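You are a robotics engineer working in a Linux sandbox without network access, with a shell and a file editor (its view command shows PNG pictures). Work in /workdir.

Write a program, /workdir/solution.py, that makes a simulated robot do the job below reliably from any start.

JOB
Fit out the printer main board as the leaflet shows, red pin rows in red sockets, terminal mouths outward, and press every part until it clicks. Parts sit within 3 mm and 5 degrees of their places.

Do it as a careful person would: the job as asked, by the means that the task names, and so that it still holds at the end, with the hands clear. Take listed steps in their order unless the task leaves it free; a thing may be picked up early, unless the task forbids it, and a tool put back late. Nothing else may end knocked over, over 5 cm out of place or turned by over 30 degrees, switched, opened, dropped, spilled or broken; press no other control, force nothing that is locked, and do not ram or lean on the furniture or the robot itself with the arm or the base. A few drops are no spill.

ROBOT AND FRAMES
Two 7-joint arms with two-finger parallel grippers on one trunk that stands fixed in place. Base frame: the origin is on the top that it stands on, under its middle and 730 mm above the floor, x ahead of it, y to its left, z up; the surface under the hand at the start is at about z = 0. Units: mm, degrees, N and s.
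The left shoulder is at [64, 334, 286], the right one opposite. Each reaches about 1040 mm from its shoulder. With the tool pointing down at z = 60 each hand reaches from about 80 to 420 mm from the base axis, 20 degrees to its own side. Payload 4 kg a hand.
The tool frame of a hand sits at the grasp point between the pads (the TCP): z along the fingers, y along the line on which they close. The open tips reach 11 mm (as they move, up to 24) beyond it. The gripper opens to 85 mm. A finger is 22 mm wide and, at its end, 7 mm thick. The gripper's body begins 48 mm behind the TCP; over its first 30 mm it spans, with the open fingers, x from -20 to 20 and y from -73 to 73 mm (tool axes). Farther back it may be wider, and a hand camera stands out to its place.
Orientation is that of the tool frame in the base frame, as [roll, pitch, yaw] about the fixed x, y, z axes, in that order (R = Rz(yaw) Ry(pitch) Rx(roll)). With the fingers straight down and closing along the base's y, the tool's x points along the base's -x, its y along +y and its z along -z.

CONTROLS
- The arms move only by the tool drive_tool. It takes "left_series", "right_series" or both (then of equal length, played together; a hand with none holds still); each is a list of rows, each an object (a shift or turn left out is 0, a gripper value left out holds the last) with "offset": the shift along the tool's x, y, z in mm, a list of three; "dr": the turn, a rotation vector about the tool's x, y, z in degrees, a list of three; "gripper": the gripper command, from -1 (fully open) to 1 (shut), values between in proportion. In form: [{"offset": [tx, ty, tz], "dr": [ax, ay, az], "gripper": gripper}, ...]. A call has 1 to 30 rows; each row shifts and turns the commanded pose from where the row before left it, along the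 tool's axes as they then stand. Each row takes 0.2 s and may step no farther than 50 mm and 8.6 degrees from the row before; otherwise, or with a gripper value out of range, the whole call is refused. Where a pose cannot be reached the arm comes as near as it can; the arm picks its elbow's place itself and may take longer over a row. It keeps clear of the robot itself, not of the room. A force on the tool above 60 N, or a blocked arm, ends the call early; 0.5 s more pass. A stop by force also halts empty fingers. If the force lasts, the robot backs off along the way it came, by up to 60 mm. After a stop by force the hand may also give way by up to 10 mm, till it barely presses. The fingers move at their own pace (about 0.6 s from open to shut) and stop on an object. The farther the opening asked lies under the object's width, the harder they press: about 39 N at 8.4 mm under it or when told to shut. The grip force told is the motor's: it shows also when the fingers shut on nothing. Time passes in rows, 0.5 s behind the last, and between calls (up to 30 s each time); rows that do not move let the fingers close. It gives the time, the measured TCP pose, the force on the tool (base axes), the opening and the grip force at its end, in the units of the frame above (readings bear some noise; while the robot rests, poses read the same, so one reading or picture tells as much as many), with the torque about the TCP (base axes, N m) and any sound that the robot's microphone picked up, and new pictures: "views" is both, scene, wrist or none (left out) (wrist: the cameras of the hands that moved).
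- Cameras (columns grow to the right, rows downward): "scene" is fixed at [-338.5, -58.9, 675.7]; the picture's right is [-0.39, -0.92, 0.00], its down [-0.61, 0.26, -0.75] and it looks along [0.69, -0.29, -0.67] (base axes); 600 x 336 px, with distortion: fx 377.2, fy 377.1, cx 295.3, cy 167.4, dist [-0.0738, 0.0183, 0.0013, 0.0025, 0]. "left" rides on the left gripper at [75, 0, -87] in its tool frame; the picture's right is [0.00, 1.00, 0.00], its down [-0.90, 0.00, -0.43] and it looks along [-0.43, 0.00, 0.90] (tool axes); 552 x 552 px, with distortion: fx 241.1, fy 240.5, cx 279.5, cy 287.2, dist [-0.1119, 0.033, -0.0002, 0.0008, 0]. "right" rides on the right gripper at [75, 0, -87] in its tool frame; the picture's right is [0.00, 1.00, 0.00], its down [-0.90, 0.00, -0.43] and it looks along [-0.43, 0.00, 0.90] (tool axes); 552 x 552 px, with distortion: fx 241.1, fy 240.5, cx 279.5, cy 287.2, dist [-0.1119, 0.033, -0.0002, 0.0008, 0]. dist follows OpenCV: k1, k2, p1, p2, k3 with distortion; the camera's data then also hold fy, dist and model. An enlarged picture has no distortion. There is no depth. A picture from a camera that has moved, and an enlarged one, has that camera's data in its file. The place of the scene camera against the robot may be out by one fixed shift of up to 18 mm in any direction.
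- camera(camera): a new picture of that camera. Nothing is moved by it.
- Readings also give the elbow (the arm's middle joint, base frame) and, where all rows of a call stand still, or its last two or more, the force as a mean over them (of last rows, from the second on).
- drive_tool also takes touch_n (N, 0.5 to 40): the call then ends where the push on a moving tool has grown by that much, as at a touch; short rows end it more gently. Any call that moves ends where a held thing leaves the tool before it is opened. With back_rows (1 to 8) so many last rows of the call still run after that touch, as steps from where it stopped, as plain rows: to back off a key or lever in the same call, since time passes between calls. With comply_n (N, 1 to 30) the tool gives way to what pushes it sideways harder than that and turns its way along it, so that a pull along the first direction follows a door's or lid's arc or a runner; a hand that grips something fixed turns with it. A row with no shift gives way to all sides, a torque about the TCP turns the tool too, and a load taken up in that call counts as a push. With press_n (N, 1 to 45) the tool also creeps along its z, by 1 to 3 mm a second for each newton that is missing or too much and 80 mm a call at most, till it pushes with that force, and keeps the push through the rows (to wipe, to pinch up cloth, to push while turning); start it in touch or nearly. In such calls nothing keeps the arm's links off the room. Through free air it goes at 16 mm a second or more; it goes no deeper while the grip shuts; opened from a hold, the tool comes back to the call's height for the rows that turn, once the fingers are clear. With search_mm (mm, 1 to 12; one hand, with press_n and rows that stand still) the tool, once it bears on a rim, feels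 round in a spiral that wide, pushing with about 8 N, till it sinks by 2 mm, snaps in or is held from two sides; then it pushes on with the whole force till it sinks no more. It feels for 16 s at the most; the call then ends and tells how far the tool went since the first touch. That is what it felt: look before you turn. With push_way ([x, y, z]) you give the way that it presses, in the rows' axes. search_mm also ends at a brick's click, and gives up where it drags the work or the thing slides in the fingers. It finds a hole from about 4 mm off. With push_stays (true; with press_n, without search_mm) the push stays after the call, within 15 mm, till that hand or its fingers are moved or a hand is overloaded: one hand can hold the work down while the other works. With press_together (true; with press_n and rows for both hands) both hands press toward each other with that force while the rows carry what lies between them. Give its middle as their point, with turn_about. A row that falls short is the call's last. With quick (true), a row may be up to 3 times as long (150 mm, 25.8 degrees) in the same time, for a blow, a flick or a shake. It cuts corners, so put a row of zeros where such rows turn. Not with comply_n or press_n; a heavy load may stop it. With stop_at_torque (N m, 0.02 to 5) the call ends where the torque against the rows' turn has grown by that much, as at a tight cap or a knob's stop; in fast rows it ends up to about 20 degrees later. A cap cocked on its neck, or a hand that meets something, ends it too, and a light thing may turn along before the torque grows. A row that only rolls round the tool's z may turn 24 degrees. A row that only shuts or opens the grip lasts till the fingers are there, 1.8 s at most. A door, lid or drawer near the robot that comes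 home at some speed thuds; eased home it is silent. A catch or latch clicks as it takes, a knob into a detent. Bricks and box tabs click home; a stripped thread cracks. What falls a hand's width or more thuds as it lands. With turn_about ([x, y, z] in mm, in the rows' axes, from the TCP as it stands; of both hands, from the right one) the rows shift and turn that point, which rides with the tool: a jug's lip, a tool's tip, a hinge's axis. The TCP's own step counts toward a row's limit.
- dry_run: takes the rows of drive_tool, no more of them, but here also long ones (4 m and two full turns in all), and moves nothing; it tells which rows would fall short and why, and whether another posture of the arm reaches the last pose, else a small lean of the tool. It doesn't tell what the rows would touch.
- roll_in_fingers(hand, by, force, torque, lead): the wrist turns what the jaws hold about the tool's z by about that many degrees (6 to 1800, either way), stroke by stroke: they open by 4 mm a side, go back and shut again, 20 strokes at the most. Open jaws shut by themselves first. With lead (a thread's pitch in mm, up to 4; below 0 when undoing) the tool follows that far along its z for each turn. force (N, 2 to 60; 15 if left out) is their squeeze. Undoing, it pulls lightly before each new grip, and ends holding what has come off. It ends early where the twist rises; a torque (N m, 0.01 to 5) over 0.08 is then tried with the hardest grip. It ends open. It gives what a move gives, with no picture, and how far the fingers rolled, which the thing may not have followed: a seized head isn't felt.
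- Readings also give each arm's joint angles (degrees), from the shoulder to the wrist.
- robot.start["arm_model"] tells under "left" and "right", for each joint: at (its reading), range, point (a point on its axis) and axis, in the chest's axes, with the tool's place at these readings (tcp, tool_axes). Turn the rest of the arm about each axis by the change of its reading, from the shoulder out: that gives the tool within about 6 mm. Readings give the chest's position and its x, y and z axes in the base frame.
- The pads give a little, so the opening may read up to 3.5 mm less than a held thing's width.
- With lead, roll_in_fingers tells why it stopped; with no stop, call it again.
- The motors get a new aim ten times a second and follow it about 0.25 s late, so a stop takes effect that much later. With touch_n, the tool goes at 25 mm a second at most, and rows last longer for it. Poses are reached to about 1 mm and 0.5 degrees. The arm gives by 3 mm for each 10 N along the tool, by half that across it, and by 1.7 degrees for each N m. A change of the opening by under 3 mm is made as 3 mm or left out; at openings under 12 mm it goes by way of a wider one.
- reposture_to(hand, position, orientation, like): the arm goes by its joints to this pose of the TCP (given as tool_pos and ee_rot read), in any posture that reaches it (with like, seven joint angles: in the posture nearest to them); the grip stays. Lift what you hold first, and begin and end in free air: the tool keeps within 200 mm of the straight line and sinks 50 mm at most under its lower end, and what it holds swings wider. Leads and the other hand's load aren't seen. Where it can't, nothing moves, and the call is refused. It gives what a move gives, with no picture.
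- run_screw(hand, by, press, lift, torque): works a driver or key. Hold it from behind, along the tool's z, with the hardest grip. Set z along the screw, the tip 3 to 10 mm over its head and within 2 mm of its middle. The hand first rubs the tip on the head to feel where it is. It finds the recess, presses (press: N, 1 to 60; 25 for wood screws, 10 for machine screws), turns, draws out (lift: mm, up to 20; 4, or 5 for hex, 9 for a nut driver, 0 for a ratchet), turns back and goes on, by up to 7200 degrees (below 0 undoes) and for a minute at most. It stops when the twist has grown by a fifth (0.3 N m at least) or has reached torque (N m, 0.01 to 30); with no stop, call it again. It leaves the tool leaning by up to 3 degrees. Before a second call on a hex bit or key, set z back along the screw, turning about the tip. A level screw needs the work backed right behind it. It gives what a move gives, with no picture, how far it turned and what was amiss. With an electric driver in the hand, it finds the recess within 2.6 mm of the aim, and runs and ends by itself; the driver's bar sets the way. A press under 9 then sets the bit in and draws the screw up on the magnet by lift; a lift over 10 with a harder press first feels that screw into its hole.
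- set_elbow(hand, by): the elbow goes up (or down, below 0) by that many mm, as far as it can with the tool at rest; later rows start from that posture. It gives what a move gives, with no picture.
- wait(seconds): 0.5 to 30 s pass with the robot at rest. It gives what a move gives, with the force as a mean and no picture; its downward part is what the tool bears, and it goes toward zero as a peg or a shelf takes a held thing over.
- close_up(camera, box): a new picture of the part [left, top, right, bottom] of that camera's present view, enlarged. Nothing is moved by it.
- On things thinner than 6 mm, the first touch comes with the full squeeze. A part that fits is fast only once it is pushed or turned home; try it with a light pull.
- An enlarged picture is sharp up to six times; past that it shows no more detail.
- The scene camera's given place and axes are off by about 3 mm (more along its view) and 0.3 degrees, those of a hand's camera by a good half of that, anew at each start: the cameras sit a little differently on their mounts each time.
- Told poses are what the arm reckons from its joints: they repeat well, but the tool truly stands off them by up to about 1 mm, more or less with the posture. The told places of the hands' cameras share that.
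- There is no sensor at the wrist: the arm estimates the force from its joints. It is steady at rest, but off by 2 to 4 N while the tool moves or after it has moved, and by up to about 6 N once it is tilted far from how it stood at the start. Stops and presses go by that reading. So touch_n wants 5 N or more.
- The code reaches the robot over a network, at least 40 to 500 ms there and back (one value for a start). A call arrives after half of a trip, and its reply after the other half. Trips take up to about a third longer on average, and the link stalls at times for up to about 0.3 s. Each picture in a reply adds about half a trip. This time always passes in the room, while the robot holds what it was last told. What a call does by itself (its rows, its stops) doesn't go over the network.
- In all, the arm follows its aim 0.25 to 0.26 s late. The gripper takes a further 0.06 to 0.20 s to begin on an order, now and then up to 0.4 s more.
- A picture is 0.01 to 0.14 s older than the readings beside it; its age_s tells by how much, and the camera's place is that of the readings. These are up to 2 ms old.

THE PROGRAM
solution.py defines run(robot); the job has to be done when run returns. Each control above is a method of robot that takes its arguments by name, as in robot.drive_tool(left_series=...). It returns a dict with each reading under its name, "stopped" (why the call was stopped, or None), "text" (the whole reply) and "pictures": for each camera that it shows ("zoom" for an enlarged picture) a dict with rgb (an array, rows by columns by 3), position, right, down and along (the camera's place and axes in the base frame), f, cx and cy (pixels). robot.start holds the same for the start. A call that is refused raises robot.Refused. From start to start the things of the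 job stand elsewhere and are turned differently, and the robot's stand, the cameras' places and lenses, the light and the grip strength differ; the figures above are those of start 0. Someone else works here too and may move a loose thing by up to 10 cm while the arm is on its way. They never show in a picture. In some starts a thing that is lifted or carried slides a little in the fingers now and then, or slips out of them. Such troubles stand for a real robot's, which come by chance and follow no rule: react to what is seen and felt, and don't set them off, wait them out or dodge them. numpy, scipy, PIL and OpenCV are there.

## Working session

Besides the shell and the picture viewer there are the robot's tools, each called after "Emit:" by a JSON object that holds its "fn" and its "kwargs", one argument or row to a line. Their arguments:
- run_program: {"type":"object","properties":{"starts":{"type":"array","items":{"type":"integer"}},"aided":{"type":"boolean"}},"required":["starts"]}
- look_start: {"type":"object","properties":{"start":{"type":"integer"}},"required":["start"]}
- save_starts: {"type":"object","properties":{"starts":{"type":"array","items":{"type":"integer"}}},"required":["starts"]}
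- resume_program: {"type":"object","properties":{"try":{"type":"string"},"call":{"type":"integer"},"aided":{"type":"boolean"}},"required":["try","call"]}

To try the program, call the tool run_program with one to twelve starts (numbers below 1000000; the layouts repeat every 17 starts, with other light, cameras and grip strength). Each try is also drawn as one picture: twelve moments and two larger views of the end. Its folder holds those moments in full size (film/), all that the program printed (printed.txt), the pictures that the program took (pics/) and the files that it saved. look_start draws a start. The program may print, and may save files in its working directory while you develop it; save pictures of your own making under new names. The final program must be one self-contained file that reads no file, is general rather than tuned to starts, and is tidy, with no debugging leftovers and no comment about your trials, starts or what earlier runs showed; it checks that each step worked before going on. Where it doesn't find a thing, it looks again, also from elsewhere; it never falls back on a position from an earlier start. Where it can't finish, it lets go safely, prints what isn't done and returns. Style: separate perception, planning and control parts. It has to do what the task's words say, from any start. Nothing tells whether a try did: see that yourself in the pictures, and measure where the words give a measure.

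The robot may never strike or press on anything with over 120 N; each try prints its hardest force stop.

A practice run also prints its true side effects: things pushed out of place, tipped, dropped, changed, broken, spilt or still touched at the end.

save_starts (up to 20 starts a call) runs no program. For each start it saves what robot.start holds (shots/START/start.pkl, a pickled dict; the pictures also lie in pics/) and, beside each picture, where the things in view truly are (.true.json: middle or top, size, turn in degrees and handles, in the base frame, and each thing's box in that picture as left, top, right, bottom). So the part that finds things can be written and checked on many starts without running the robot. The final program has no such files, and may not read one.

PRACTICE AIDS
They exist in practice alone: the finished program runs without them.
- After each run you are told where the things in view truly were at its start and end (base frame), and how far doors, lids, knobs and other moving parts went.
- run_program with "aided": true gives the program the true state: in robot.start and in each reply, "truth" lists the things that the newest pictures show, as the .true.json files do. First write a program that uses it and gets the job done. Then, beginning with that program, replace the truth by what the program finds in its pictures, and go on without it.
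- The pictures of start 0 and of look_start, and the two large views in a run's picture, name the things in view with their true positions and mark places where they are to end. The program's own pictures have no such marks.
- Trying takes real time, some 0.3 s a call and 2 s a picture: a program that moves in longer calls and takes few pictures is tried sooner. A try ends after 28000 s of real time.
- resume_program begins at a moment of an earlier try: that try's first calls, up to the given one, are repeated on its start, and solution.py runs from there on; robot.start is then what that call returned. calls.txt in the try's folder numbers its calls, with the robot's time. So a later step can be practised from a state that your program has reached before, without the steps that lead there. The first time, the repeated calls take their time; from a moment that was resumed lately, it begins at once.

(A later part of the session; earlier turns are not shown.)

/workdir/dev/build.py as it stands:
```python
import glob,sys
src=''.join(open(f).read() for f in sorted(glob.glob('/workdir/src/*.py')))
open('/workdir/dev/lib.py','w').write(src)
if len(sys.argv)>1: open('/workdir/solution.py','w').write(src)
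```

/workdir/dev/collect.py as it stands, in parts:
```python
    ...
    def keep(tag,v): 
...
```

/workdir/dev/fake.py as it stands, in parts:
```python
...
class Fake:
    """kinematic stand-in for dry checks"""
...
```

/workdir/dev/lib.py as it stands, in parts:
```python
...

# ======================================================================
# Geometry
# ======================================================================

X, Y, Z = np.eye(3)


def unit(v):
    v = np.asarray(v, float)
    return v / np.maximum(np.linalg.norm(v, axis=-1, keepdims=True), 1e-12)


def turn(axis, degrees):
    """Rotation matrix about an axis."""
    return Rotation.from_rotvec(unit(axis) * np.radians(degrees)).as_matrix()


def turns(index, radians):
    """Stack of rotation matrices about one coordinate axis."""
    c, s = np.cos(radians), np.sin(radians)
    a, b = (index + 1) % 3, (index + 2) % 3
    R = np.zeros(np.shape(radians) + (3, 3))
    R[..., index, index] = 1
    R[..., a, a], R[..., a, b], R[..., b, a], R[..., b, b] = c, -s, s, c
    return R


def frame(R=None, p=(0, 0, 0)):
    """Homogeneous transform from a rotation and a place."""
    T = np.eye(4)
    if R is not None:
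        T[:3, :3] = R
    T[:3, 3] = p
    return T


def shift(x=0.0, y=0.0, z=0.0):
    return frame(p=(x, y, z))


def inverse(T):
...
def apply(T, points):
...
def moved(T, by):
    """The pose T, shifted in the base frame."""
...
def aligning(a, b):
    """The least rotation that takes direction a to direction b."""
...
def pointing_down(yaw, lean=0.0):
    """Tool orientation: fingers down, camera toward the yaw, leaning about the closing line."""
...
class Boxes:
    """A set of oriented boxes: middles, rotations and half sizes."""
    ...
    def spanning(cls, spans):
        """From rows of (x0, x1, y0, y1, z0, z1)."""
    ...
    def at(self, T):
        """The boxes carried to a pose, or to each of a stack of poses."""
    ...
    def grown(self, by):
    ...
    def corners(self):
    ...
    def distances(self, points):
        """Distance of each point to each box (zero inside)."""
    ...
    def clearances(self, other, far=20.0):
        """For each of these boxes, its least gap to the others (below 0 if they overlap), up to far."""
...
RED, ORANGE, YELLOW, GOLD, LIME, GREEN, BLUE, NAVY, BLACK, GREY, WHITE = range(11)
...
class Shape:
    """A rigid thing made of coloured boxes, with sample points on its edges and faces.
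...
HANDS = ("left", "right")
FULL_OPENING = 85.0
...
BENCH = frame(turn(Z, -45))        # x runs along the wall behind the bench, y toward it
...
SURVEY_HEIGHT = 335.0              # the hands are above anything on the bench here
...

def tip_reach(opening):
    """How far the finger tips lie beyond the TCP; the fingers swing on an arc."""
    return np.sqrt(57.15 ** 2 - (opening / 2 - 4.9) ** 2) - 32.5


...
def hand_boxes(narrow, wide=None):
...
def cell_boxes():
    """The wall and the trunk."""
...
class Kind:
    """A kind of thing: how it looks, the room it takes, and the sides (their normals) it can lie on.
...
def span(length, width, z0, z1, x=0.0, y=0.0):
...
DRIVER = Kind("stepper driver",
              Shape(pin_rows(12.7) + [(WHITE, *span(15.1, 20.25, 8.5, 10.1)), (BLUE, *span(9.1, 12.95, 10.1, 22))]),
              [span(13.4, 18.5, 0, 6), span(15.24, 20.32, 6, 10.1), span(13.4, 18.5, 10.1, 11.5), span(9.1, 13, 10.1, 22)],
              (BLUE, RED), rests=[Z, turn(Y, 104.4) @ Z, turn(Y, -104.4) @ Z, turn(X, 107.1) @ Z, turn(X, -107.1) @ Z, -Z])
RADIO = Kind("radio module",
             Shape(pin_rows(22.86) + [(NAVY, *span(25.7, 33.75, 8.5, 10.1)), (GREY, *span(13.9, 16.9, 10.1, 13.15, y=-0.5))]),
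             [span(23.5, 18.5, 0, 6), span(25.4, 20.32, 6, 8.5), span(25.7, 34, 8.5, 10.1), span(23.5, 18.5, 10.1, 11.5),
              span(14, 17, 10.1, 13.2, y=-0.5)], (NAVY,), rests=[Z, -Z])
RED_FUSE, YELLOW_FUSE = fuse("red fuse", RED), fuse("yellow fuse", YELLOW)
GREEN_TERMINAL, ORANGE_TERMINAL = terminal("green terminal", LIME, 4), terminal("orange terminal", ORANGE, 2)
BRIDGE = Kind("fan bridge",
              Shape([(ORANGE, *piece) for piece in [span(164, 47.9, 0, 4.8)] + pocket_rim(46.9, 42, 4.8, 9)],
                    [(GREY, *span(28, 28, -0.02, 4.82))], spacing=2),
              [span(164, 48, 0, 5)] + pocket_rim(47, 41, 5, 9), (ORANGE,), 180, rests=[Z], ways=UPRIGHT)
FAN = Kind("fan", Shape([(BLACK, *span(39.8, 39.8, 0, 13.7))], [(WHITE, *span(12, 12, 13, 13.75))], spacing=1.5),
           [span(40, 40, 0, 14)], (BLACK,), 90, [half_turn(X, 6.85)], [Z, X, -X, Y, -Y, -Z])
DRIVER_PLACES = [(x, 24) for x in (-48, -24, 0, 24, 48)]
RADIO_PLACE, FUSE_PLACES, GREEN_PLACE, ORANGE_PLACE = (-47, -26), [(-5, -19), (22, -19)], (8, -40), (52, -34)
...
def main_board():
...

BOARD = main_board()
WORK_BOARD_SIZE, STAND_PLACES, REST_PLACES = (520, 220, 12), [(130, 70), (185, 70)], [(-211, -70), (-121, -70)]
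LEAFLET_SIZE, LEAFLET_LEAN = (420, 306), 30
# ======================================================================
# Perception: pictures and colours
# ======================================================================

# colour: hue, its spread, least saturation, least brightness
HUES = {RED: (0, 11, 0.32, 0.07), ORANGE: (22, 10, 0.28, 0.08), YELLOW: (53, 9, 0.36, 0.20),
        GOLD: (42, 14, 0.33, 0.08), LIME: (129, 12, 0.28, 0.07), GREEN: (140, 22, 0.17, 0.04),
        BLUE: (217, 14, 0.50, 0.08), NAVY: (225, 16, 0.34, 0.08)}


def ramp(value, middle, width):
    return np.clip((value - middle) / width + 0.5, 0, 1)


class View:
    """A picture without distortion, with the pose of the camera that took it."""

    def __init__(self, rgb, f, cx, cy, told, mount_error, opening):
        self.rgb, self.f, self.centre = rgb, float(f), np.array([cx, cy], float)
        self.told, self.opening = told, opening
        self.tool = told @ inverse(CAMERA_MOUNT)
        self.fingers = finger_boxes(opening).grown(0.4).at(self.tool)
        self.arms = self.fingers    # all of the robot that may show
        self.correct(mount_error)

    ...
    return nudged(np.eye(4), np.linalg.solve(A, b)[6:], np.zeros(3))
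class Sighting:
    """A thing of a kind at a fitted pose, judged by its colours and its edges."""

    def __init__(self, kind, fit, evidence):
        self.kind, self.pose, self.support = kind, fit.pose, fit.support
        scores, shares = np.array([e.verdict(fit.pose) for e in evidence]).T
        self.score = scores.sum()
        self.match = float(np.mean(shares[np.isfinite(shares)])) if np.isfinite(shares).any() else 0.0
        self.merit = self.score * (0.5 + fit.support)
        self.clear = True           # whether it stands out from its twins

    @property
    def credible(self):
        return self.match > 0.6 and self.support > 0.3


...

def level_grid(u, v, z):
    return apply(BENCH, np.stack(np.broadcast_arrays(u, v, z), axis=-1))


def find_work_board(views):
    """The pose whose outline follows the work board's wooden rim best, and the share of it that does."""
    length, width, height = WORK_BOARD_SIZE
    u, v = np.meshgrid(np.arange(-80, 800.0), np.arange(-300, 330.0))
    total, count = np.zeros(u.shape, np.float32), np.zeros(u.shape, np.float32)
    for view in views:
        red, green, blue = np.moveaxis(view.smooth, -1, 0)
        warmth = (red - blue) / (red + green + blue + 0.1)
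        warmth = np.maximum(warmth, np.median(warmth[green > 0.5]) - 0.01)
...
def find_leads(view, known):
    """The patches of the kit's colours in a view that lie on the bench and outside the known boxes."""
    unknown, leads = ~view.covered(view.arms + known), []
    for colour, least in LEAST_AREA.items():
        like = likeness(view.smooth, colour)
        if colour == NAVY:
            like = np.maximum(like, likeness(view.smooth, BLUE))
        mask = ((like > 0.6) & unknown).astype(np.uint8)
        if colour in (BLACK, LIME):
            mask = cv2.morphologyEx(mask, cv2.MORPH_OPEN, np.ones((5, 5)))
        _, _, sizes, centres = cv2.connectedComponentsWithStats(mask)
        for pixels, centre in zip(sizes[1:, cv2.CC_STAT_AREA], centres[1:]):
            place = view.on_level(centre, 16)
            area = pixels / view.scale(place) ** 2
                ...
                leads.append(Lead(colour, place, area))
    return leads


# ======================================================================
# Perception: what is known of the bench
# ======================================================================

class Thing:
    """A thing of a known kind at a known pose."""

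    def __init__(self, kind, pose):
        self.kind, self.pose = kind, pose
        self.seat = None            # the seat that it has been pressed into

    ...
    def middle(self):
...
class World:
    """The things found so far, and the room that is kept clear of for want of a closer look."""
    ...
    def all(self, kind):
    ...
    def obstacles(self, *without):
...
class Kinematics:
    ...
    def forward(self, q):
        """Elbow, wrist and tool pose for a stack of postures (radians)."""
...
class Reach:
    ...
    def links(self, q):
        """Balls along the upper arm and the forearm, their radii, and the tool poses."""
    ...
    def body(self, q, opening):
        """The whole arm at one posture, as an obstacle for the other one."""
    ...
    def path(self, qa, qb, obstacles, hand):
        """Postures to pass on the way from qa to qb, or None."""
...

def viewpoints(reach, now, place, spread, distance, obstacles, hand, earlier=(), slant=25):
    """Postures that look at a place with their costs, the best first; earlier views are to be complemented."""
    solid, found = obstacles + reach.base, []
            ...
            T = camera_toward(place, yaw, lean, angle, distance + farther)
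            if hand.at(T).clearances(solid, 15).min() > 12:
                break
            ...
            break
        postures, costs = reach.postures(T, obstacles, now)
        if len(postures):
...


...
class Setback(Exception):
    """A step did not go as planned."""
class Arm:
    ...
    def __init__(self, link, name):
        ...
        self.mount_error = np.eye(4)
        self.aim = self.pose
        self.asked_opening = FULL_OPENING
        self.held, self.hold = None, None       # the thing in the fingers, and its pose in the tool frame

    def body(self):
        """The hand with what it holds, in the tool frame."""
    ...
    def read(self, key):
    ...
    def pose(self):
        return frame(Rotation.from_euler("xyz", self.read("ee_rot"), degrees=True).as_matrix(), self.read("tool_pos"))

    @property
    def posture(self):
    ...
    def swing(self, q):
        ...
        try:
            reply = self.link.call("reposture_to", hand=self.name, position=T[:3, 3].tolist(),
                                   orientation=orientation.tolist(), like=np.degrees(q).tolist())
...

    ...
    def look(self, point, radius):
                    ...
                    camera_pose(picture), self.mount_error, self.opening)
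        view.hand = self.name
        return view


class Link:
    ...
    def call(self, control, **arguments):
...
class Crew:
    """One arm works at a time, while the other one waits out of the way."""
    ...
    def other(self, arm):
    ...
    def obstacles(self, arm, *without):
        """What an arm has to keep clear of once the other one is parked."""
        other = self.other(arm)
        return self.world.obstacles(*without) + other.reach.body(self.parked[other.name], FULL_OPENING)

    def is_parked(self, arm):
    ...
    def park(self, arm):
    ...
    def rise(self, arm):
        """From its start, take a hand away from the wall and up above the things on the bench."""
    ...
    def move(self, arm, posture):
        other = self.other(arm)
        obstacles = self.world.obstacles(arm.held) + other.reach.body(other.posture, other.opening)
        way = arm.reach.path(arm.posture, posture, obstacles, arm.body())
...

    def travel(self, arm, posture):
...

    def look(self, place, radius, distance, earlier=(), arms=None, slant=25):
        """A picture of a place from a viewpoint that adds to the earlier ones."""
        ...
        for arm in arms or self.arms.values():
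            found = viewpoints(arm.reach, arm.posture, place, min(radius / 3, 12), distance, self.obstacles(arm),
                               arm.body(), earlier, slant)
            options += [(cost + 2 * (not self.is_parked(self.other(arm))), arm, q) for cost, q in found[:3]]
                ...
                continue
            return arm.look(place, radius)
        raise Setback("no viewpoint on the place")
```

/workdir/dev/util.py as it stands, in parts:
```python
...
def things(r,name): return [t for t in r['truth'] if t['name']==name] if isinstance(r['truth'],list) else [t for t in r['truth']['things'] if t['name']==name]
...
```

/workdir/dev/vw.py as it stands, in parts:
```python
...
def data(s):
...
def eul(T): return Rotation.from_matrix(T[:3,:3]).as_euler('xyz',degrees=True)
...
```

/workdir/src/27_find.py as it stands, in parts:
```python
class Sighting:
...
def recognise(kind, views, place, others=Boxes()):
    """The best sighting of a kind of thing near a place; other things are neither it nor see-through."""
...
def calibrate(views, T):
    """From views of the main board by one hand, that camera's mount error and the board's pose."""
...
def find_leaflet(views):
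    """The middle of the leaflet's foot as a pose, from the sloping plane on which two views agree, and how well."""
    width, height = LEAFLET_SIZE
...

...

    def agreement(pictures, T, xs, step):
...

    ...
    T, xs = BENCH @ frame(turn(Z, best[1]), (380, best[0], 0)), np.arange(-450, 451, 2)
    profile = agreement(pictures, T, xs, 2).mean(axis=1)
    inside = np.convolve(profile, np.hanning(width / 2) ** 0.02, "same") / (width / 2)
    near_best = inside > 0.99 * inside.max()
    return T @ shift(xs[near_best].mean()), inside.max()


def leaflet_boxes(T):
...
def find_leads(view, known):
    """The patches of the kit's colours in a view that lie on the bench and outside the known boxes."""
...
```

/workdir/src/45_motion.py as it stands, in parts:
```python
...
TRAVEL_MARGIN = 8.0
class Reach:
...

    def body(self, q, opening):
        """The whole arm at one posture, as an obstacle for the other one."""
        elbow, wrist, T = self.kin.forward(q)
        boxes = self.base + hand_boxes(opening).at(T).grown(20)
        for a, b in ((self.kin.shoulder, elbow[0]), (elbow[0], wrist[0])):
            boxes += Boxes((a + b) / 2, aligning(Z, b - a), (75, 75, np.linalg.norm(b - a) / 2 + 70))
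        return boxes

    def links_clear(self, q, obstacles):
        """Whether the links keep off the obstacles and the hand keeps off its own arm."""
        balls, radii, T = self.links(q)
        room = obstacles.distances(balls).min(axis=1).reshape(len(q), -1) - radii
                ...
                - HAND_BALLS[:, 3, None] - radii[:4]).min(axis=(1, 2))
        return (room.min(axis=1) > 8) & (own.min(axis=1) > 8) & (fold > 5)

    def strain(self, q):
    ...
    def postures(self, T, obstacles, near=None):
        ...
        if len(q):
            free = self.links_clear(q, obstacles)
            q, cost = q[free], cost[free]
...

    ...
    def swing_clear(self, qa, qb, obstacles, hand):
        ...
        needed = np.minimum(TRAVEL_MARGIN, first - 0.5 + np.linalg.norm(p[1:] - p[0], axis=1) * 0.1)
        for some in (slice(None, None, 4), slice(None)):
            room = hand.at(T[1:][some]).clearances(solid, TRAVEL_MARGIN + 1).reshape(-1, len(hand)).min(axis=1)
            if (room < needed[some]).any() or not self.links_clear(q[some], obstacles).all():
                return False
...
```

```bash
cd /workdir && export OMP_NUM_THREADS=1 && cat > dev/t_park.py <<'E'
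from fake import *
np.set_printoptions(precision=1,suppress=True,linewidth=150)
for n in map(int,sys.argv[1:]):
    r=Fake(n); w=World(); c=Crew(r,w); L,R=c.arms.values()
    c.rise(L); c.rise(R)
    for a in (L,R):
        o=c.other(a); ob=w.obstacles()+o.reach.body(o.posture,85)
        balls,rad,T=a.reach.links(a.posture[None])
        print(n,a.name,apply(inverse(BENCH),a.pose[:3,3]),(w.obstacles().distances(balls).min(axis=1)-rad).min().round(),(o.reach.body(o.posture,85).distances(balls).min(axis=1)-rad).min().round(),a.body().at(a.pose).clearances(ob,100).min().round(),end=' | ')
    try: c.park(L); print('ok')
    except Setback as e: print(e)
E
python3 dev/t_park.py $(seq 0 16); tail -5 runs/011_start9/printed.txt
```

```text
0 left [266.1 190.  359.2] 80.0 199.0 64.0 | 0 right [ 672.2 -138.1  350.6] 105.0 179.0 55.0 | ok
1 left [254.9 190.  335. ] 80.0 117.0 40.0 | 1 right [744. -27. 335.] 78.0 121.0 40.0 | ok
2 left [220.4 190.  335.6] 82.0 150.0 40.0 | 2 right [743.1 -37.1 335. ] 81.0 155.0 40.0 | ok
3 left [241. 190. 335.] 78.0 160.0 40.0 | 3 right [710.2 -62.1 335. ] 91.0 157.0 40.0 | ok
4 left [220.4 190.  335. ] 79.0 191.0 40.0 | 4 right [624.4 -54.4 351.4] 107.0 174.0 56.0 | ok
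5 left [255.8 190.  335. ] 80.0 152.0 40.0 | 5 right [639.  -58.9 335. ] 102.0 137.0 40.0 | ok
6 left [272.1 190.  335. ] 81.0 148.0 39.0 | 6 right [626.6 -37.7 335. ] 103.0 135.0 39.0 | ok
7 left [252.5 190.  335. ] 80.0 192.0 39.0 | 7 right [622.  -78.5 335. ] 109.0 177.0 40.0 | ok
8 left [249.1 190.  335. ] 81.0 112.0 40.0 | 8 right [626.9 -13.8 335. ] 97.0 98.0 40.0 | ok
9 left [199.7 190.  359.4] 2.0 170.0 64.0 | 9 right [712.7 -72.1 345. ] 90.0 189.0 50.0 | ok
10 left [210.1 190.  335. ] 61.0 134.0 40.0 | 10 right [654. -23. 335.] 95.0 132.0 39.0 | ok
11 left [204.8 190.  360.6] 25.0 159.0 65.0 | 11 right [599.4 -36.  335. ] 106.0 145.0 40.0 | ok
12 left [217.2 190.  358.9] 75.0 182.0 63.0 | 12 right [623.7 -60.7 335. ] 106.0 159.0 39.0 | ok
13 left [267.1 190.  360.6] 81.0 124.0 65.0 | 13 right [648.8 -10.4 335. ] 96.0 97.0 40.0 | ok
14 left [246. 190. 335.] 81.0 194.0 40.0 | 14 right [ 705.1 -141.9  359.6] 99.0 186.0 64.0 | ok
15 left [219. 190. 335.] 73.0 202.0 39.0 | 15 right [ 741.4 -130.2  335. ] 90.0 201.0 39.0 | ok
16 left [213.2 190.  360.9] 71.0 196.0 65.0 | 16 right [ 675.4 -112.1  335. ] 102.0 187.0 39.0 | ok
    self.move(arm, self.parked[arm.name])
    ~~~~~~~~~^^^^^^^^^^^^^^^^^^^^^^^^^^^^
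  File "/workdir/dev/lib.py", line 1111, in move
    raise Setback(f"no free way for the {arm.name} arm")
lib.Setback: no free way for the left arm
```

```bash
cd /workdir && python3 - <<'E'
import sys; sys.path.insert(0,'dev')
from fake import *
np.set_printoptions(precision=0,suppress=True,linewidth=150)
for n in (9,11,10,0,26):
    try: r=Fake(n)
    except Exception: continue
    w=World(); c=Crew(r,w); L,R=c.arms.values()
    for k in range(2):
        e,wr,T=L.reach.kin.forward(L.posture)
        print(n,np.degrees(L.posture),apply(inverse(BENCH),e[0]),apply(inverse(BENCH),wr[0]),apply(inverse(BENCH),T[0,:3,3]),r.start['left_ee_rot'],apply(inverse(BENCH),r.start['left_elbow']))
        c.rise(L)
E
cat runs/011_start9/calls.txt
```

```text
9 [ 19.  38. -51.  55.  29.  98. 121.] [ 36. 401. 618.] [334. 316. 669.] [333. 316. 359.] [179.9, -0.1, -179.9] [ 34. 396. 621.]
9 [ 21.  18. -51.  82.  14.  87. 108.] [-75. 341. 685.] [200. 190. 669.] [200. 190. 359.] [179.9, -0.1, -179.9] [ 34. 396. 621.]
11 [ 24.  35. -38.  54.  21.  97. 126.] [ 32. 373. 630.] [338. 313. 670.] [337. 312. 361.] [179.9, -0.1, -180.0] [ 30. 367. 632.]
11 [ 30.  16. -38.  81.  10.  86. 113.] [-81. 318. 690.] [206. 190. 670.] [205. 190. 361.] [179.9, -0.1, -180.0] [ 30. 367. 632.]
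10 [ 40.  24. -12.  83.   5.  73. 128.] [-18. 303. 669.] [279. 252. 580.] [280. 253. 270.] [180.0, 0.0, -180.0] [-20. 297. 669.]
10 [ 48.  14. -12.  85.   3.  81. 120.] [-87. 282. 694.] [210. 190. 644.] [210. 190. 335.] [180.0, 0.0, -180.0] [-20. 297. 669.]
0 [ 46.  37.   0.  44.  -0.  99. 134.] [ 64. 284. 620.] [375. 267. 668.] [374. 268. 358.] [180.0, 0.0, -179.9] [ 64. 277. 621.]
0 [ 56.  21.   0.  71.  -0.  88. 125.] [-41. 259. 679.] [266. 190. 669.] [266. 190. 359.] [180.0, 0.0, -179.9] [ 64. 277. 621.]
1 2.1 s drive_tool
```

View /workdir/runs/011_start9/film.png

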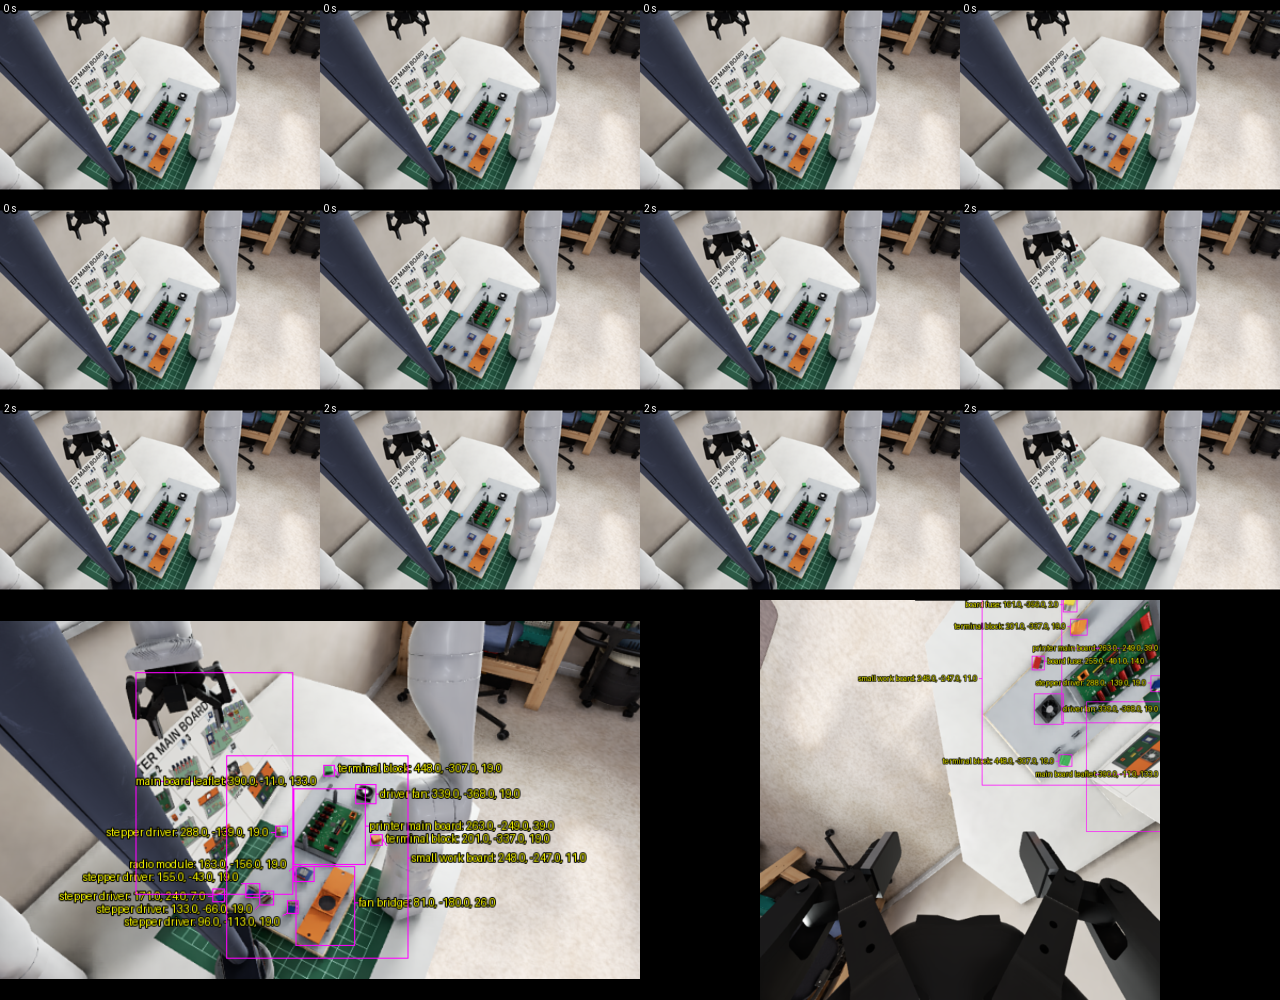

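```bash
cd /workdir && export OMP_NUM_THREADS=1 && python3 - <<'E'
import re
def sub(f,a,b):
    s=open(f).read(); assert s.count(a)==1,(f,a,s.count(a)); open(f,'w').write(s.replace(a,b))
f='src/45_motion.py'
sub(f,'''    def body(self, q, opening):
        """The whole arm at one posture, as an obstacle for the other one."""
        elbow, wrist, T = self.kin.forward(q)
        boxes = self.base + hand_boxes(opening).at(T).grown(20)
        for a, b in ((self.kin.shoulder, elbow[0]), (elbow[0], wrist[0])):
            boxes += Boxes((a + b) / 2, aligning(Z, b - a), (75, 75, np.linalg.norm(b - a) / 2 + 70))
        return boxes

    def links_clear(self, q, obstacles):
        """Whether the links keep off the obstacles and the hand keeps off its own arm."""
''','''    def limbs(self, q):
        """Boxes around the arm without its hand, at one posture."""
        (elbow,), (wrist,), _ = self.kin.forward(q)
        return sum((Boxes((a + b) / 2, aligning(Z, b - a), (75, 75, np.linalg.norm(b - a) / 2 + 70))
                    for a, b in ((self.kin.shoulder, elbow), (elbow, wrist))), self.base)

    def body(self, q):
        """The whole arm at one posture, as an obstacle for the other one."""
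        return self.limbs(q) + hand_boxes(FULL_OPENING).at(self.kin.forward(q)[2]).grown(20)

    def slack(self, q, obstacles):
        """How much more room than they need the links have from the obstacles, and the hand from its own arm."""
''')
sub(f,"        return (room.min(axis=1) > 8) & (own.min(axis=1) > 8) & (fold > 5)\n",
"        return np.minimum(np.minimum(room.min(axis=1), own.min(axis=1)) - TRAVEL_MARGIN, fold - 5)\n")
sub(f,"free = self.links_clear(q, obstacles)","free = self.slack(q, obstacles) > 0")
sub(f,'''        for some in (slice(None, None, 4), slice(None)):''','''        least_slack = min(0, self.slack(qa[None], obstacles)[0] - 0.5)
        for some in (slice(None, None, 4), slice(None)):''')
sub(f,"or not self.links_clear(q[some], obstacles).all():","or self.slack(q[some], obstacles).min() < least_slack:")
f='src/27_find.py'
sub(f,'''    profile = agreement(pictures, T, xs, 2).mean(axis=1)
    inside = np.convolve(profile, np.hanning(width / 2) ** 0.02, "same") / (width / 2)
    near_best = inside > 0.99 * inside.max()
    return T @ shift(xs[near_best].mean()), inside.max()
''','''    foot_row = agreement(pictures, T, xs, 2)[:, :36].mean(axis=1)
    drawings = np.exp(-((np.abs(xs) - width / 4) / 50) ** 4)
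    fits = np.convolve(foot_row, drawings / drawings.sum(), "same")
    return T @ shift(xs[fits.argmax()]), fits.max()
''')
sub(f,'''"""The middle of the leaflet's foot as a pose, from the sloping plane on which two views agree, and how well."""''',
'''"""The middle of the leaflet's foot as a pose, and how well two views agree on it.

    They agree on the sheet's sloping plane, and its two lowest drawings lie evenly about its middle.
    """''')
E
python3 dev/build.py; cat > dev/t_surv.py <<'E'
from vw import *
import time
cal={}
for s in map(int,sys.argv[1:]):
    D,tr=data(s); tt={t['name']:t for t in tr}; t0=time.time()
    L,ag=find_leaflet(D['leaf']); l=[t for t in tr if 'board leaflet' in t['name'] and not t['tilt']]; t2=time.time()
    e=[np.append(apply(inverse(L),x['centre'])[:2],eul(L)[2]-x['yaw']).round() for x in l]
    known=cell_boxes()+leaflet_boxes(L)
    leads=[d for v in D['survey'] for d in find_leads(v,known) if d.colour==RED]; P=np.array([d.place for d in leads]); A=np.array([d.area for d in leads])
    near=np.linalg.norm(P[:,None]-P,axis=2)<65; i=(near@A).argmax(); guess=np.average(P[near[i]],axis=0,weights=A[near[i]])
    vs=[v for v in D['board'] if v.hand=='left']
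    b=recognise(BOARD,vs,guess); tb=tt['printer main board']; t3=time.time()
    print(s,'leaf',*e,'%.2f'%ag,'| board',(apply(b.pose,[0,0,26.5])-tb['centre']).round(),eul(b.pose).round(),'%.2f %.2f'%(b.match,b.support),end=' ')
    T=b.pose
    for h in HANDS:
        E,f=calibrate([v for v in D['board'] if v.hand==h],T); T=f.pose; cal[s,h]=(E,f.pose); print('%.1f %.2f'%(f.pose[2,3],f.support),end=' ')
    print(eul(T).round(1),'t %.0f %.0f %.0f'%(t2-t0,t3-t2,time.time()-t3),flush=True)
pickle.dump(cal,open('dev/cal_%s.pkl'%sys.argv[1],'wb'))
E
(python3 dev/t_surv.py 0 1 2 3 4 5 6 7 > dev/a.txt 2>&1 &  python3 dev/t_surv.py 8 10 11 12 13 14 15 16 > dev/b.txt 2>&1; wait); cat dev/a.txt dev/b.txt
```

```text
0 leaf [ 3. 95.  2.] 0.60 | board [-0.  1. -1.] [  0.   0. -45.] 0.82 0.48 12.5 0.53 10.8 0.55 [  0.2   0.1 -45. ] t 2 6 5
1 leaf [ 2. 99. -0.] 0.62 | board [-4.  1. -3.] [ -0.  -0. -45.] 0.71 0.16 11.9 0.47 12.5 0.43 [  0.    0.  -45.1] t 1 4 3
2 leaf [ -0. 101.   0.] 0.63 | board [-1. -1.  2.] [ -0.  -0. -45.] 0.77 0.17 12.4 0.47 12.9 0.56 [  0.1   0.  -45.1] t 1 5 4
3 leaf [10. 94.  5.] [ -3. 100.  -0.] 0.62 | board [ 2.  0. -1.] [ -0.   0. -45.] 0.81 0.32 12.5 0.59 12.2 0.55 [  0.1  -0.  -45. ] t 1 4 5
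4 leaf [-3. 99. -0.] 0.62 | board [1. 0. 0.] [  0.  -0. -46.] 0.64 0.39 12.6 0.40 13.2 0.41 [ -0.1  -0.  -46.2] t 1 3 5
5 leaf [ -4. 102.   1.] 0.63 | board [ 1.  3. -1.] [  1.  -0. -45.] 0.67 0.19 12.5 0.51 13.4 0.45 [  0.1   0.1 -45.1] t 1 4 4
6 leaf [ -2. 104.   0.] 0.64 | board [-1. -2.  2.] [  0.   0. -45.] 0.79 0.30 13.4 0.49 13.4 0.49 [ -0.   -0.  -45.1] t 1 5 4
7 leaf [ -4. 104.   0.] 0.62 | board [-1.  0. -3.] [  1.  -0. -45.] 0.77 0.25 12.6 0.53 12.5 0.47 [  0.2  -0.  -44.7] t 1 5 4
8 leaf [ -1. 102.  -0.] 0.63 | board [ 0. -1. -2.] [  0.   0. -45.] 0.73 0.20 11.9 0.54 14.1 0.44 [  0.1   0.  -45.2] t 1 5 4
10 leaf [-2. 99. -1.] 0.63 | board [-1. -0.  0.] [  0.   0. -45.] 0.78 0.27 12.2 0.56 11.9 0.54 [  0.    0.1 -45.1] t 1 4 4
11 leaf [-5. 98. -1.] 0.56 | board [ 0. -1. -0.] [  0.   0. 133.] 0.83 0.46 12.3 0.58 11.9 0.47 [ -0.1   0.  132.4] t 1 4 4
12 leaf [  0. 103.   0.] 0.64 | board [-0. -1. -0.] [  0.  -0. -45.] 0.75 0.29 12.3 0.44 12.8 0.50 [ -0.1  -0.2 -45. ] t 1 4 4
13 leaf [ 0. 99.  1.] 0.62 | board [ 0. -0. -1.] [  8.  -1. -41.] 0.67 0.20 7.0 0.47 6.7 0.61 [  6.7  -0.5 -40.7] t 1 4 3
14 leaf [ -5. 105.  -3.] 0.62 | board [ 1. -1.  1.] [  0.  -0. -45.] 0.80 0.41 12.2 0.57 12.1 0.41 [  0.   -0.1 -45.2] t 1 4 3
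15 leaf [ -4. 103.  -0.] 0.63 | board [-0. -1.  2.] [  0.  -0. -45.] 0.79 0.34 13.0 0.53 12.6 0.53 [  0.1   0.1 -45.1] t 1 4 4
16 leaf [-4. 97. -0.] 0.62 | board [1. 1. 0.] [ -7.  -0. 134.] 0.77 0.39 8.0 0.56 6.5 0.48 [ -7.3  -0.1 133.8] t 1 4 4
```

```bash
cd /workdir && python3 - <<'E'
import sys; sys.path.insert(0,'dev')
from vw import *
for s in (0,1,2,3,4,5):
    D,tr=data(s); V=[v for vs in D.values() for v in vs]
    for h in HANDS:
        vs=[v for v in V if v.hand==h]
        d=np.array([v.tool[:3,3]-v.reading[:3,3] for v in vs]); R=np.array([v.reading[:3,:3] for v in vs])
        A=np.concatenate([np.tile(np.eye(3),(len(vs),1,1)),R],axis=2).reshape(-1,6); x=np.linalg.lstsq(A,d.ravel(),rcond=None)[0]
        res=(d.ravel()-A@x).reshape(-1,3)
        a=np.array([v.tool[:3,3]-v.aim[:3,3] for v in vs]); b=np.array([v.reading[:3,3]-v.aim[:3,3] for v in vs])
        r=np.array([Rotation.from_matrix(v.reading[:3,:3].T@v.tool[:3,:3]).as_rotvec(degrees=True) for v in vs])
        print(s,h[0],len(vs),'base',x[:3],'tool',x[3:],'res',res.std(0),'cam-aim',a.mean(0),a.std(0),'read-aim',b.mean(0),b.std(0),'rot',r.mean(0),r.std(0))
E
```

```text
0 l 26 base [-0.74  0.51  0.37] tool [ 0.07 -0.13  0.15] res [0.27 0.17 0.2 ] cam-aim [-0.81  0.41  0.02] [0.3  0.2  0.32] read-aim [-0.11 -0.06 -0.2 ] [0.3  0.31 0.34] rot [-0.03  0.01  0.1 ] [0.09 0.06 0.03]
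0 r 14 base [-0.14  0.45  0.25] tool [ 0.05 -0.19  0.11] res [0.19 0.12 0.17] cam-aim [-0.32  0.64  0.16] [0.2  0.33 0.18] read-aim [-0.16  0.14  0.03] [0.18 0.43 0.22] rot [0.02 0.01 0.04] [0.1  0.06 0.14]
1 l 27 base [-1.08  0.09  0.29] tool [ 0.05 -0.07 -0.04] res [0.2  0.18 0.31] cam-aim [-1.01  0.14  0.13] [0.46 0.33 0.41] read-aim [ 0.05  0.06 -0.19] [0.44 0.4  0.4 ] rot [-0.02  0.01  0.02] [0.06 0.03 0.03]
1 r 15 base [-0.47  0.41  0.34] tool [ 0.11 -0.07  0.15] res [0.14 0.17 0.17] cam-aim [-0.65  0.46  0.17] [0.22 0.25 0.26] read-aim [-0.17  0.05 -0.01] [0.25 0.28 0.29] rot [-0.02  0.02  0.02] [0.05 0.04 0.05]
2 l 25 base [ 0.13 -1.05  0.35] tool [ 0.13 -0.06  0.18] res [0.17 0.17 0.22] cam-aim [ 0.02 -1.11  0.17] [0.33 0.24 0.39] read-aim [-0.05 -0.03 -0.  ] [0.37 0.22 0.41] rot [0.   0.02 0.03] [0.03 0.04 0.03]
2 r 15 base [-0.28 -0.6   0.55] tool [ 0.06 -0.12  0.36] res [0.16 0.21 0.16] cam-aim [-0.38 -0.59  0.2 ] [0.38 0.24 0.24] read-aim [-0.07  0.   -0.  ] [0.37 0.23 0.31] rot [0.   0.01 0.05] [0.04 0.04 0.04]
3 l 32 base [ 1.13 -0.46  0.6 ] tool [ 0.07 -0.01  0.37] res [0.21 0.2  0.23] cam-aim [ 1.04 -0.53  0.14] [0.28 0.29 0.25] read-aim [-0.05 -0.06 -0.1 ] [0.27 0.37 0.3 ] rot [-0.01  0.01 -0.01] [0.05 0.04 0.02]
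3 r 14 base [ 0.41 -0.57  0.46] tool [0.02 0.07 0.18] res [0.26 0.2  0.13] cam-aim [ 0.18 -0.49  0.38] [0.33 0.23 0.29] read-aim [-0.21  0.06  0.08] [0.3  0.29 0.32] rot [-0.02  0.02  0.  ] [0.07 0.03 0.05]
4 l 23 base [1.   0.24 0.11] tool [ 0.07 -0.11 -0.11] res [0.2  0.17 0.17] cam-aim [1.04 0.15 0.28] [0.25 0.23 0.39] read-aim [ 0.03 -0.03  0.08] [0.27 0.23 0.43] rot [0.   0.   0.06] [0.06 0.05 0.12]
4 r 17 base [ 0.54 -0.19  0.36] tool [ 0.06 -0.13  0.15] res [0.23 0.17 0.26] cam-aim [ 0.56 -0.17  0.13] [0.28 0.24 0.19] read-aim [ 0.02  0.01 -0.08] [0.23 0.24 0.25] rot [ 0.02 -0.    0.08] [0.07 0.05 0.06]
5 l 24 base [0.83 0.54 0.71] tool [0.14 0.17 0.38] res [0.27 0.16 0.24] cam-aim [0.73 0.68 0.2 ] [0.29 0.26 0.24] read-aim [-0.04  0.12 -0.14] [0.28 0.24 0.25] rot [-0.04  0.03 -0.08] [0.12 0.11 0.06]
5 r 16 base [ 0.65 -0.19  0.92] tool [ 0.17 -0.06  0.69] res [0.26 0.22 0.23] cam-aim [ 0.49 -0.05  0.22] [0.24 0.27 0.28] read-aim [-0.09  0.14 -0.03] [0.21 0.41 0.36] rot [-0.04 -0.02 -0.06] [0.1  0.09 0.08]
```

```bash
cd /workdir && export OMP_NUM_THREADS=1 && cat > dev/ed.py <<'E'
def sub(f,a,b):
    f='/workdir/src/'+f; s=open(f).read(); assert s.count(a)==1,(f,a[:60],s.count(a)); open(f,'w').write(s.replace(a,b))
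def cut(f,a,b,new):
    """replace from a (incl) up to b (excl; None = end)"""
    f='/workdir/src/'+f; s=open(f).read(); assert s.count(a)==1,(f,a[:60],s.count(a)); i=s.index(a); j=len(s) if b is None else s.index(b,i+1)
    open(f,'w').write(s[:i]+new+s[j:])
E
python3 - <<'E'
import sys; sys.path.insert(0,'dev')
from ed import *
sub('12_parts.py','(NAVY,), rests=[Z, -Z])','(NAVY,), rests=[Z, turn(Y, 82.6) @ Z, turn(Y, -82.6) @ Z, -Z])')
cut('12_parts.py','BOARD = main_board()',None,'''BOARD = main_board()
LEAFLET_SIZE, LEAFLET_LEAN = (420, 306), 30
WORK_BOARD_SIZE, STAND_PLACES, REST_PLACES = (520, 220, 12), [(130, 70), (185, 70)], [(-211, -70), (-121, -70)]
WORK_BOARD_PIECES = ([span(*WORK_BOARD_SIZE[:2], 0, 12)] + [span(23, 10, 12, 20.5, *place) for place in STAND_PLACES]
                     + [span(11, 59, 12, 21, *place) for place in REST_PLACES])
WORK_BOARD = Kind("work board", Shape([(GREY, *piece) for piece in WORK_BOARD_PIECES], spacing=20), WORK_BOARD_PIECES, ())


class Seat:
    """Where a kind of part goes on its carrier, how deep it sinks in, and the turns that are all the same."""

    def __init__(self, kind, carrier, place, depth, period=360):
        self.kind, self.carrier, self.depth = kind, carrier, depth
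        self.poses = [frame(turn(Z, angle), place) for angle in range(0, 360, period)]


STEPS = ([Seat(DRIVER, BOARD, (*place, 12.5), 6) for place in DRIVER_PLACES]
         + [Seat(RADIO, BOARD, (*RADIO_PLACE, 12.5), 6)]
         + [Seat(kind, BOARD, (*place, 11.4), 6.6, 180) for kind, place in zip((RED_FUSE, YELLOW_FUSE), FUSE_PLACES)]
         + [Seat(GREEN_TERMINAL, BOARD, (*GREEN_PLACE, 11.1), 6.9), Seat(ORANGE_TERMINAL, BOARD, (*ORANGE_PLACE, 11.1), 6.9),
            Seat(BRIDGE, BOARD, (0, 24, 43), 10, 180), Seat(FAN, BRIDGE, (0, 0, 5), 4, 90)])
KIT = [seat.kind for seat in STEPS]
CUES = {ORANGE: [BRIDGE, ORANGE_TERMINAL], NAVY: [DRIVER, RADIO], LIME: [GREEN_TERMINAL], YELLOW: [YELLOW_FUSE],
        BLACK: [FAN], RED: [RED_FUSE, DRIVER, RADIO]}


''')
sub('10_robot.py','''def tip_reach(opening):''','''def on_bench(u, v, z):
    return apply(BENCH, np.stack(np.broadcast_arrays(u, v, z), axis=-1))


def tip_reach(opening):''')
cut('27_find.py','def level_grid','def find_work_board','')
s=open('src/27_find.py').read().replace('level_grid','on_bench'); open('src/27_find.py','w').write(s+'\n\n')
sub('27_find.py','class Sighting:','\n\nclass Sighting:')
sub('27_find.py','''    return leads
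''','''    return leads


def reddest_place(leads):
    """The middle of the densest group of red patches, which the main board's sockets make."""
    red = [lead for lead in leads if lead.colour == RED]
    if not red:
        return None
    places, areas = np.array([lead.place for lead in red]), np.array([lead.area for lead in red])
    near = np.linalg.norm(places[:, None] - places, axis=2) < 65
    group = near[np.argmax(near @ areas)]
    return np.average(places[group], axis=0, weights=areas[group])
''')
open('src/30_world.py','w').write('''# ======================================================================
# Perception: what is known of the bench
# ======================================================================

LOOSE_THINGS_TOP = 36.0


class Thing:
    """A thing of a known kind at a known pose."""

    def __init__(self, kind, pose):
        self.kind, self.pose = kind, pose
        self.seat = None            # the seat that it has been put into
        self.views = []             # the pictures taken of it where it lies now

    @property
    def middle(self):
        return apply(self.pose, self.kind.shape.middle)

    @property
    def solid(self):
        return self.kind.solid.at(self.pose)


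class World:
    """The things found so far, and the room that is kept clear of for want of a closer look."""

    def __init__(self):
        self.room = cell_boxes() + Boxes.spanning([(-2000, 2000, -2000, 2000, -50, 0)])
        self.unexplored = Boxes.spanning([(-900, 900, -900, 900, 0, 100), (220, 900, -900, 900, 0, SURVEY_HEIGHT - 50)])
        self.leaflet = Boxes()
        self.things = []

    def all(self, kind):
        return [thing for thing in self.things if thing.kind is kind]

    def the(self, kind):
        return next(iter(self.all(kind)), None)

    def missing(self):
        return {kind for kind in KIT if len(self.all(kind)) < KIT.count(kind)}

    def put(self, thing, pose):
        """Note where a thing is; what is seated on it goes along."""
        for rider in self.things:
            if rider.seat and rider.seat.carrier is thing.kind:
                self.put(rider, pose @ inverse(thing.pose) @ rider.pose)
        thing.pose = pose
        if thing not in self.things:
            self.things.append(thing)

    def solids(self, *without):
        return sum((thing.solid for thing in self.things if thing not in without), Boxes())

    def obstacles(self, *without):
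        return self.room + self.leaflet + self.solids(*without)

    def settled(self, kind, T):
        """A seen pose, laid exactly on one of the kind's sides and on a level of the bench if it nearly is."""
        middle = apply(T, kind.shape.middle)
        up = max((T[:3, :3] @ rest for rest in kind.rests), key=lambda way: way[2])
        if np.linalg.norm(up - Z) * kind.shape.radius > 1.6:
            return T
        T = frame(p=middle) @ frame(aligning(up, Z)) @ frame(p=-middle) @ T
        lowest = kind.shape.boxes.at(T).corners()[:, 2].min()
        level = min((0, WORK_BOARD_SIZE[2]), key=lambda z: abs(z - lowest))
        return moved(T, (level - lowest) * Z) if abs(level - lowest) < 3 else T


''')
f='60_arm.py'
sub(f,'''        self.aim = self.pose
        self.asked''','''        self.offsets = [np.zeros(3)]            # of the tool as its pictures tell it, from the tool as it reads
        self.aim = self.pose
        self.asked''')
sub(f,'''        return frame(Rotation.from_euler("xyz", self.read("ee_rot"), degrees=True).as_matrix(), self.read("tool_pos"))
''','''        R = Rotation.from_euler("xyz", self.read("ee_rot"), degrees=True).as_matrix()
        return frame(R, self.read("tool_pos") + self.offset)

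    @property
    def offset(self):
        return np.mean(self.offsets[-8:], axis=0)
''')
sub(f,'position=T[:3, 3].tolist(),','position=(T[:3, 3] - self.offset).tolist(),')
sub(f,'''        view.hand = self.name
''','''        before = self.offset
        self.offsets.append(view.tool[:3, 3] - self.read("tool_pos"))
        self.aim = moved(self.aim, self.offset - before)
''')
f='65_crew.py'
sub(f,'''        return self.world.obstacles(*without) + other.reach.body(self.parked[other.name], FULL_OPENING)
''','''        return self.world.obstacles(*without) + other.reach.body(self.parked[other.name])
''')
sub(f,'self.world.obstacles(arm.held) + other.reach.body(other.posture, other.opening)','self.world.obstacles(arm.held) + self.world.unexplored + other.reach.body(other.posture)')
sub(f,'''    def look(self, place''','''    def picture(self, arm, place, radius):
        """A picture of a place from where an arm stands."""
        view, other = arm.look(place, radius), self.other(arm)
        view.arms = view.fingers + arm.reach.limbs(arm.posture) + other.reach.body(other.posture)
        return view

    def look(self, place''')
sub(f,'''distance, self.obstacles(arm),
                               arm.body(), earlier, slant)''','''distance,
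                               self.obstacles(arm), self.world.unexplored, arm.body(), earlier, slant)''')
sub(f,'return arm.look(place, radius)','return self.picture(arm, place, radius)')
f='47_sight.py'
sub(f,'distance, obstacles, hand,','distance, obstacles, unexplored, hand,')
sub(f,'if hand.at(T).clearances(solid, 15)','if hand.at(T).clearances(solid + unexplored, 15)')
sub(f,'reach.postures(T, obstacles, now)','reach.postures(T, obstacles + unexplored, now)')
open('src/70_scout.py','w').write('''

# ======================================================================
# Control: looking for things
# ======================================================================

class Scout:
    """Takes the cameras round and keeps the world up to date."""

    def __init__(self, crew):
        self.crew, self.world = crew, crew.world

    def from_station(self, hand, station, targets, radius):
        arm = self.crew.arms[hand]
        T = frame(pointing_down(225), on_bench(*station, SURVEY_HEIGHT + 10))
        postures, _ = arm.reach.postures(T, self.crew.obstacles(arm) + self.world.unexplored, arm.posture)
        if not len(postures):
            raise Setback("no posture for a view from above")
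        self.crew.travel(arm, postures[0])
        return [self.crew.picture(arm, on_bench(*target), radius) for target in targets]

    def overview(self):
        """Pictures of the whole bench from above, in which the leaflet and the work board are found."""
        views = self.from_station("right", (540, -10), [(540, -40, 10), (330, -40, 10)], 220)
        pair = [self.from_station("left", station, [(380, 220, 100)], 290)[0] for station in ((360, 100), (250, 70))]
        views += self.from_station("left", (190, -10), [(150, -40, 10), (380, -40, 10)], 220)
        leaflet, agreement = find_leaflet(pair)
        work_board, share = find_work_board(views)
        if agreement < 0.3 or share < 0.2:
            raise Setback("the leaflet or the work board does not show")
        self.world.leaflet = leaflet_boxes(leaflet)
        self.world.put(self.world.the(WORK_BOARD) or Thing(WORK_BOARD, work_board), work_board)
        return views

    def leads(self, views):
        known = cell_boxes() + self.world.leaflet + self.world.solids(self.world.the(WORK_BOARD)).grown(3)
        return [lead for view in views for lead in find_leads(view, known)]

    def calibrate(self, arm, place):
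        """Find the main board near a place, and from it how the arm's camera sits on its mount."""
        views, arm.mount_error = [], np.eye(4)
        for distance, slant in ((220, 25), (260, 35), (190, 40), (220, 10), (200, 30), (240, 20)):
            views.append(self.crew.look(place, 95, distance, views, [arm], slant))
            if len(views) >= 4:
                error, fit = calibrate(views, recognise(BOARD, views, place).pose)
                if fit.support > 0.33:
                    arm.mount_error = error
                    self.world.put(self.world.the(BOARD) or Thing(BOARD, fit.pose), self.world.settled(BOARD, fit.pose))
                    return
        raise Setback("the main board is not where it seemed to be")

    def begin(self):
        """Get to know the bench and both cameras."""
        for arm in self.crew.arms.values():
            self.crew.rise(arm)
        place = reddest_place(self.leads(self.overview()))
        if place is None:
            raise Setback("the main board does not show")
        self.world.unexplored = Boxes.spanning([(-900, 900, -900, 900, 0, 75)])
        self.calibrate(self.crew.arms["left"], place)
        self.world.unexplored = Boxes.spanning([(-900, 900, -900, 900, 0, LOOSE_THINGS_TOP)])
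        self.calibrate(self.crew.arms["right"], self.world.the(BOARD).middle - 10 * Z)

    def examine(self, place, kinds, views=()):
        """Look closely at a place, and note the thing of one of these kinds that is there, if any."""
        views, large = list(views), BRIDGE in kinds
        while len(views) < 4:
            views.append(self.crew.look(place, 105 if large else 38, 220 if large else 165, views))
            if len(views) < 2:
                continue
            others = self.world.solids(self.world.the(WORK_BOARD))
            best = max((recognise(kind, views, place, others) for kind in kinds), key=lambda sighting: sighting.merit)
            if best.credible and (best.clear or len(views) == 4):
                thing = Thing(best.kind, best.pose)
                thing.views = views
                self.world.put(thing, self.world.settled(best.kind, best.pose))
                return thing
            if best.match < 0.4:
                break
            place = apply(best.pose, best.kind.shape.middle)
        return None

    def follow_leads(self, views):
        """Examine what shows in some views until no part is missing."""
        def kinds_for(lead):
            return [kind for kind in CUES[lead.colour]
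                    if kind in self.world.missing() and (kind is BRIDGE) == (lead.colour == ORANGE and lead.area > 900)]

        in_vain = []
        while self.world.missing():
            leads = [lead for lead in self.leads(views) if kinds_for(lead)
                     and all(old.colour != lead.colour or np.linalg.norm(old.place - lead.place) > 12 for old in in_vain)]
            if not leads:
                return
            lead = min(leads, key=lambda lead: (lead.colour == RED, BRIDGE not in kinds_for(lead), lead.place @ BENCH[:3, 0]))
            try:
                found = self.examine(lead.place, kinds_for(lead))
            except Setback:
                found = None
            if not found:
                in_vain.append(lead)
''')
E
sed -i 's/o.reach.body(o.posture,85)/o.reach.body(o.posture)/g' dev/t_park.py; python3 dev/build.py; python3 dev/t_park.py 9 11
cat > dev/log.py <<'E'
"""dev logging helpers"""
import sys; sys.path.insert(0,'/workdir/dev')
import lib
from lib import *
import pickle,time
np.set_printoptions(precision=1,suppress=True,linewidth=170)
NAMES={'stepper driver':'stepper driver','radio module':'radio module','red fuse':'board fuse','yellow fuse':'board fuse','green terminal':'terminal block','orange terminal':'terminal block','fan bridge':'fan bridge','fan':'driver fan','main board':'printer main board','work board':'small work board'}
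class Tap:
    def __init__(s,link):
        s.link=link; s.truth=link.robot.start.get('truth') or []; s.n=0; call=link.call
        def call2(c,**k):
            r=call(c,**k); s.n+=1
            if r.get('truth'): s.truth=r['truth']
            return r
        link.call=call2
    def err(s,kind,T):
        m=apply(T,kind.shape.middle); c=[t for t in s.truth if t['name']==NAMES[kind.name]]
        if not c: return 'no truth'
        t=min(c,key=lambda t:np.linalg.norm(m-t['centre']))
        return 'err %s tilt %.0f/%d'%(m-t['centre'],np.degrees(np.arccos(np.clip(T[2,2],-1,1))),t['tilt'])
def bench(p): return apply(inverse(BENCH),p).round()
E
cat > solution.py <<'E'
import sys; sys.path.insert(0,'/workdir/dev')
from log import *
def run(robot):
    t0=time.time(); w=World(); c=Crew(robot,w); s=Scout(c); tap=Tap(c.link); keep=[]
    rec=lib.recognise
    def rec2(kind,views,place,others=Boxes()):
        r=rec(kind,views,place,others); keep.append((kind.name,list(views),place,others))
        print('  rec',tap.n,kind.name,len(views),bench(place),'m %.2f s %.2f'%(r.match,r.support),r.clear,tap.err(kind,r.pose)); return r
    lib.recognise=rec2
    s.begin(); ov=s.overview(); s.follow_leads(ov)
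    print('missing',[k.name for k in w.missing()],'call',tap.n,c.link.readings['t'],round(time.process_time()))
    st={'things':[(t.kind.name,t.pose,t.views) for t in w.things],'leaflet':w.leaflet,'arms':{h:(a.mount_error,a.offsets) for h,a in c.arms.items()},'start':robot.start,'call':tap.n,'ov':ov}
    sv=[]
    for p in STAND_PLACES[:1]:
        for k in range(3): sv.append(c.look(apply(w.the(WORK_BOARD).pose,(*p,18)),25,140,sv,slant=35))
    st['stand']=sv; st['rec']=keep
    for v in [v for k in keep for v in k[1]]+ov+sv: v.__dict__.pop('smooth',None)
    pickle.dump(st,open('state.pkl','wb'))
E
df -h /workdir | tail -1; du -sh runs
```

```text
9 left [199.7 190.  359.4] 2.0 170.0 100.0 | 9 right [712.7 -72.1 345. ] 268.0 189.0 100.0 | ok
11 left [204.8 190.  360.6] 25.0 159.0 100.0 | 11 right [599.4 -36.  335. ] 202.0 145.0 100.0 | ok
/dev/vda        252G  2.8G   79G   4% /
1.1G	runs
```

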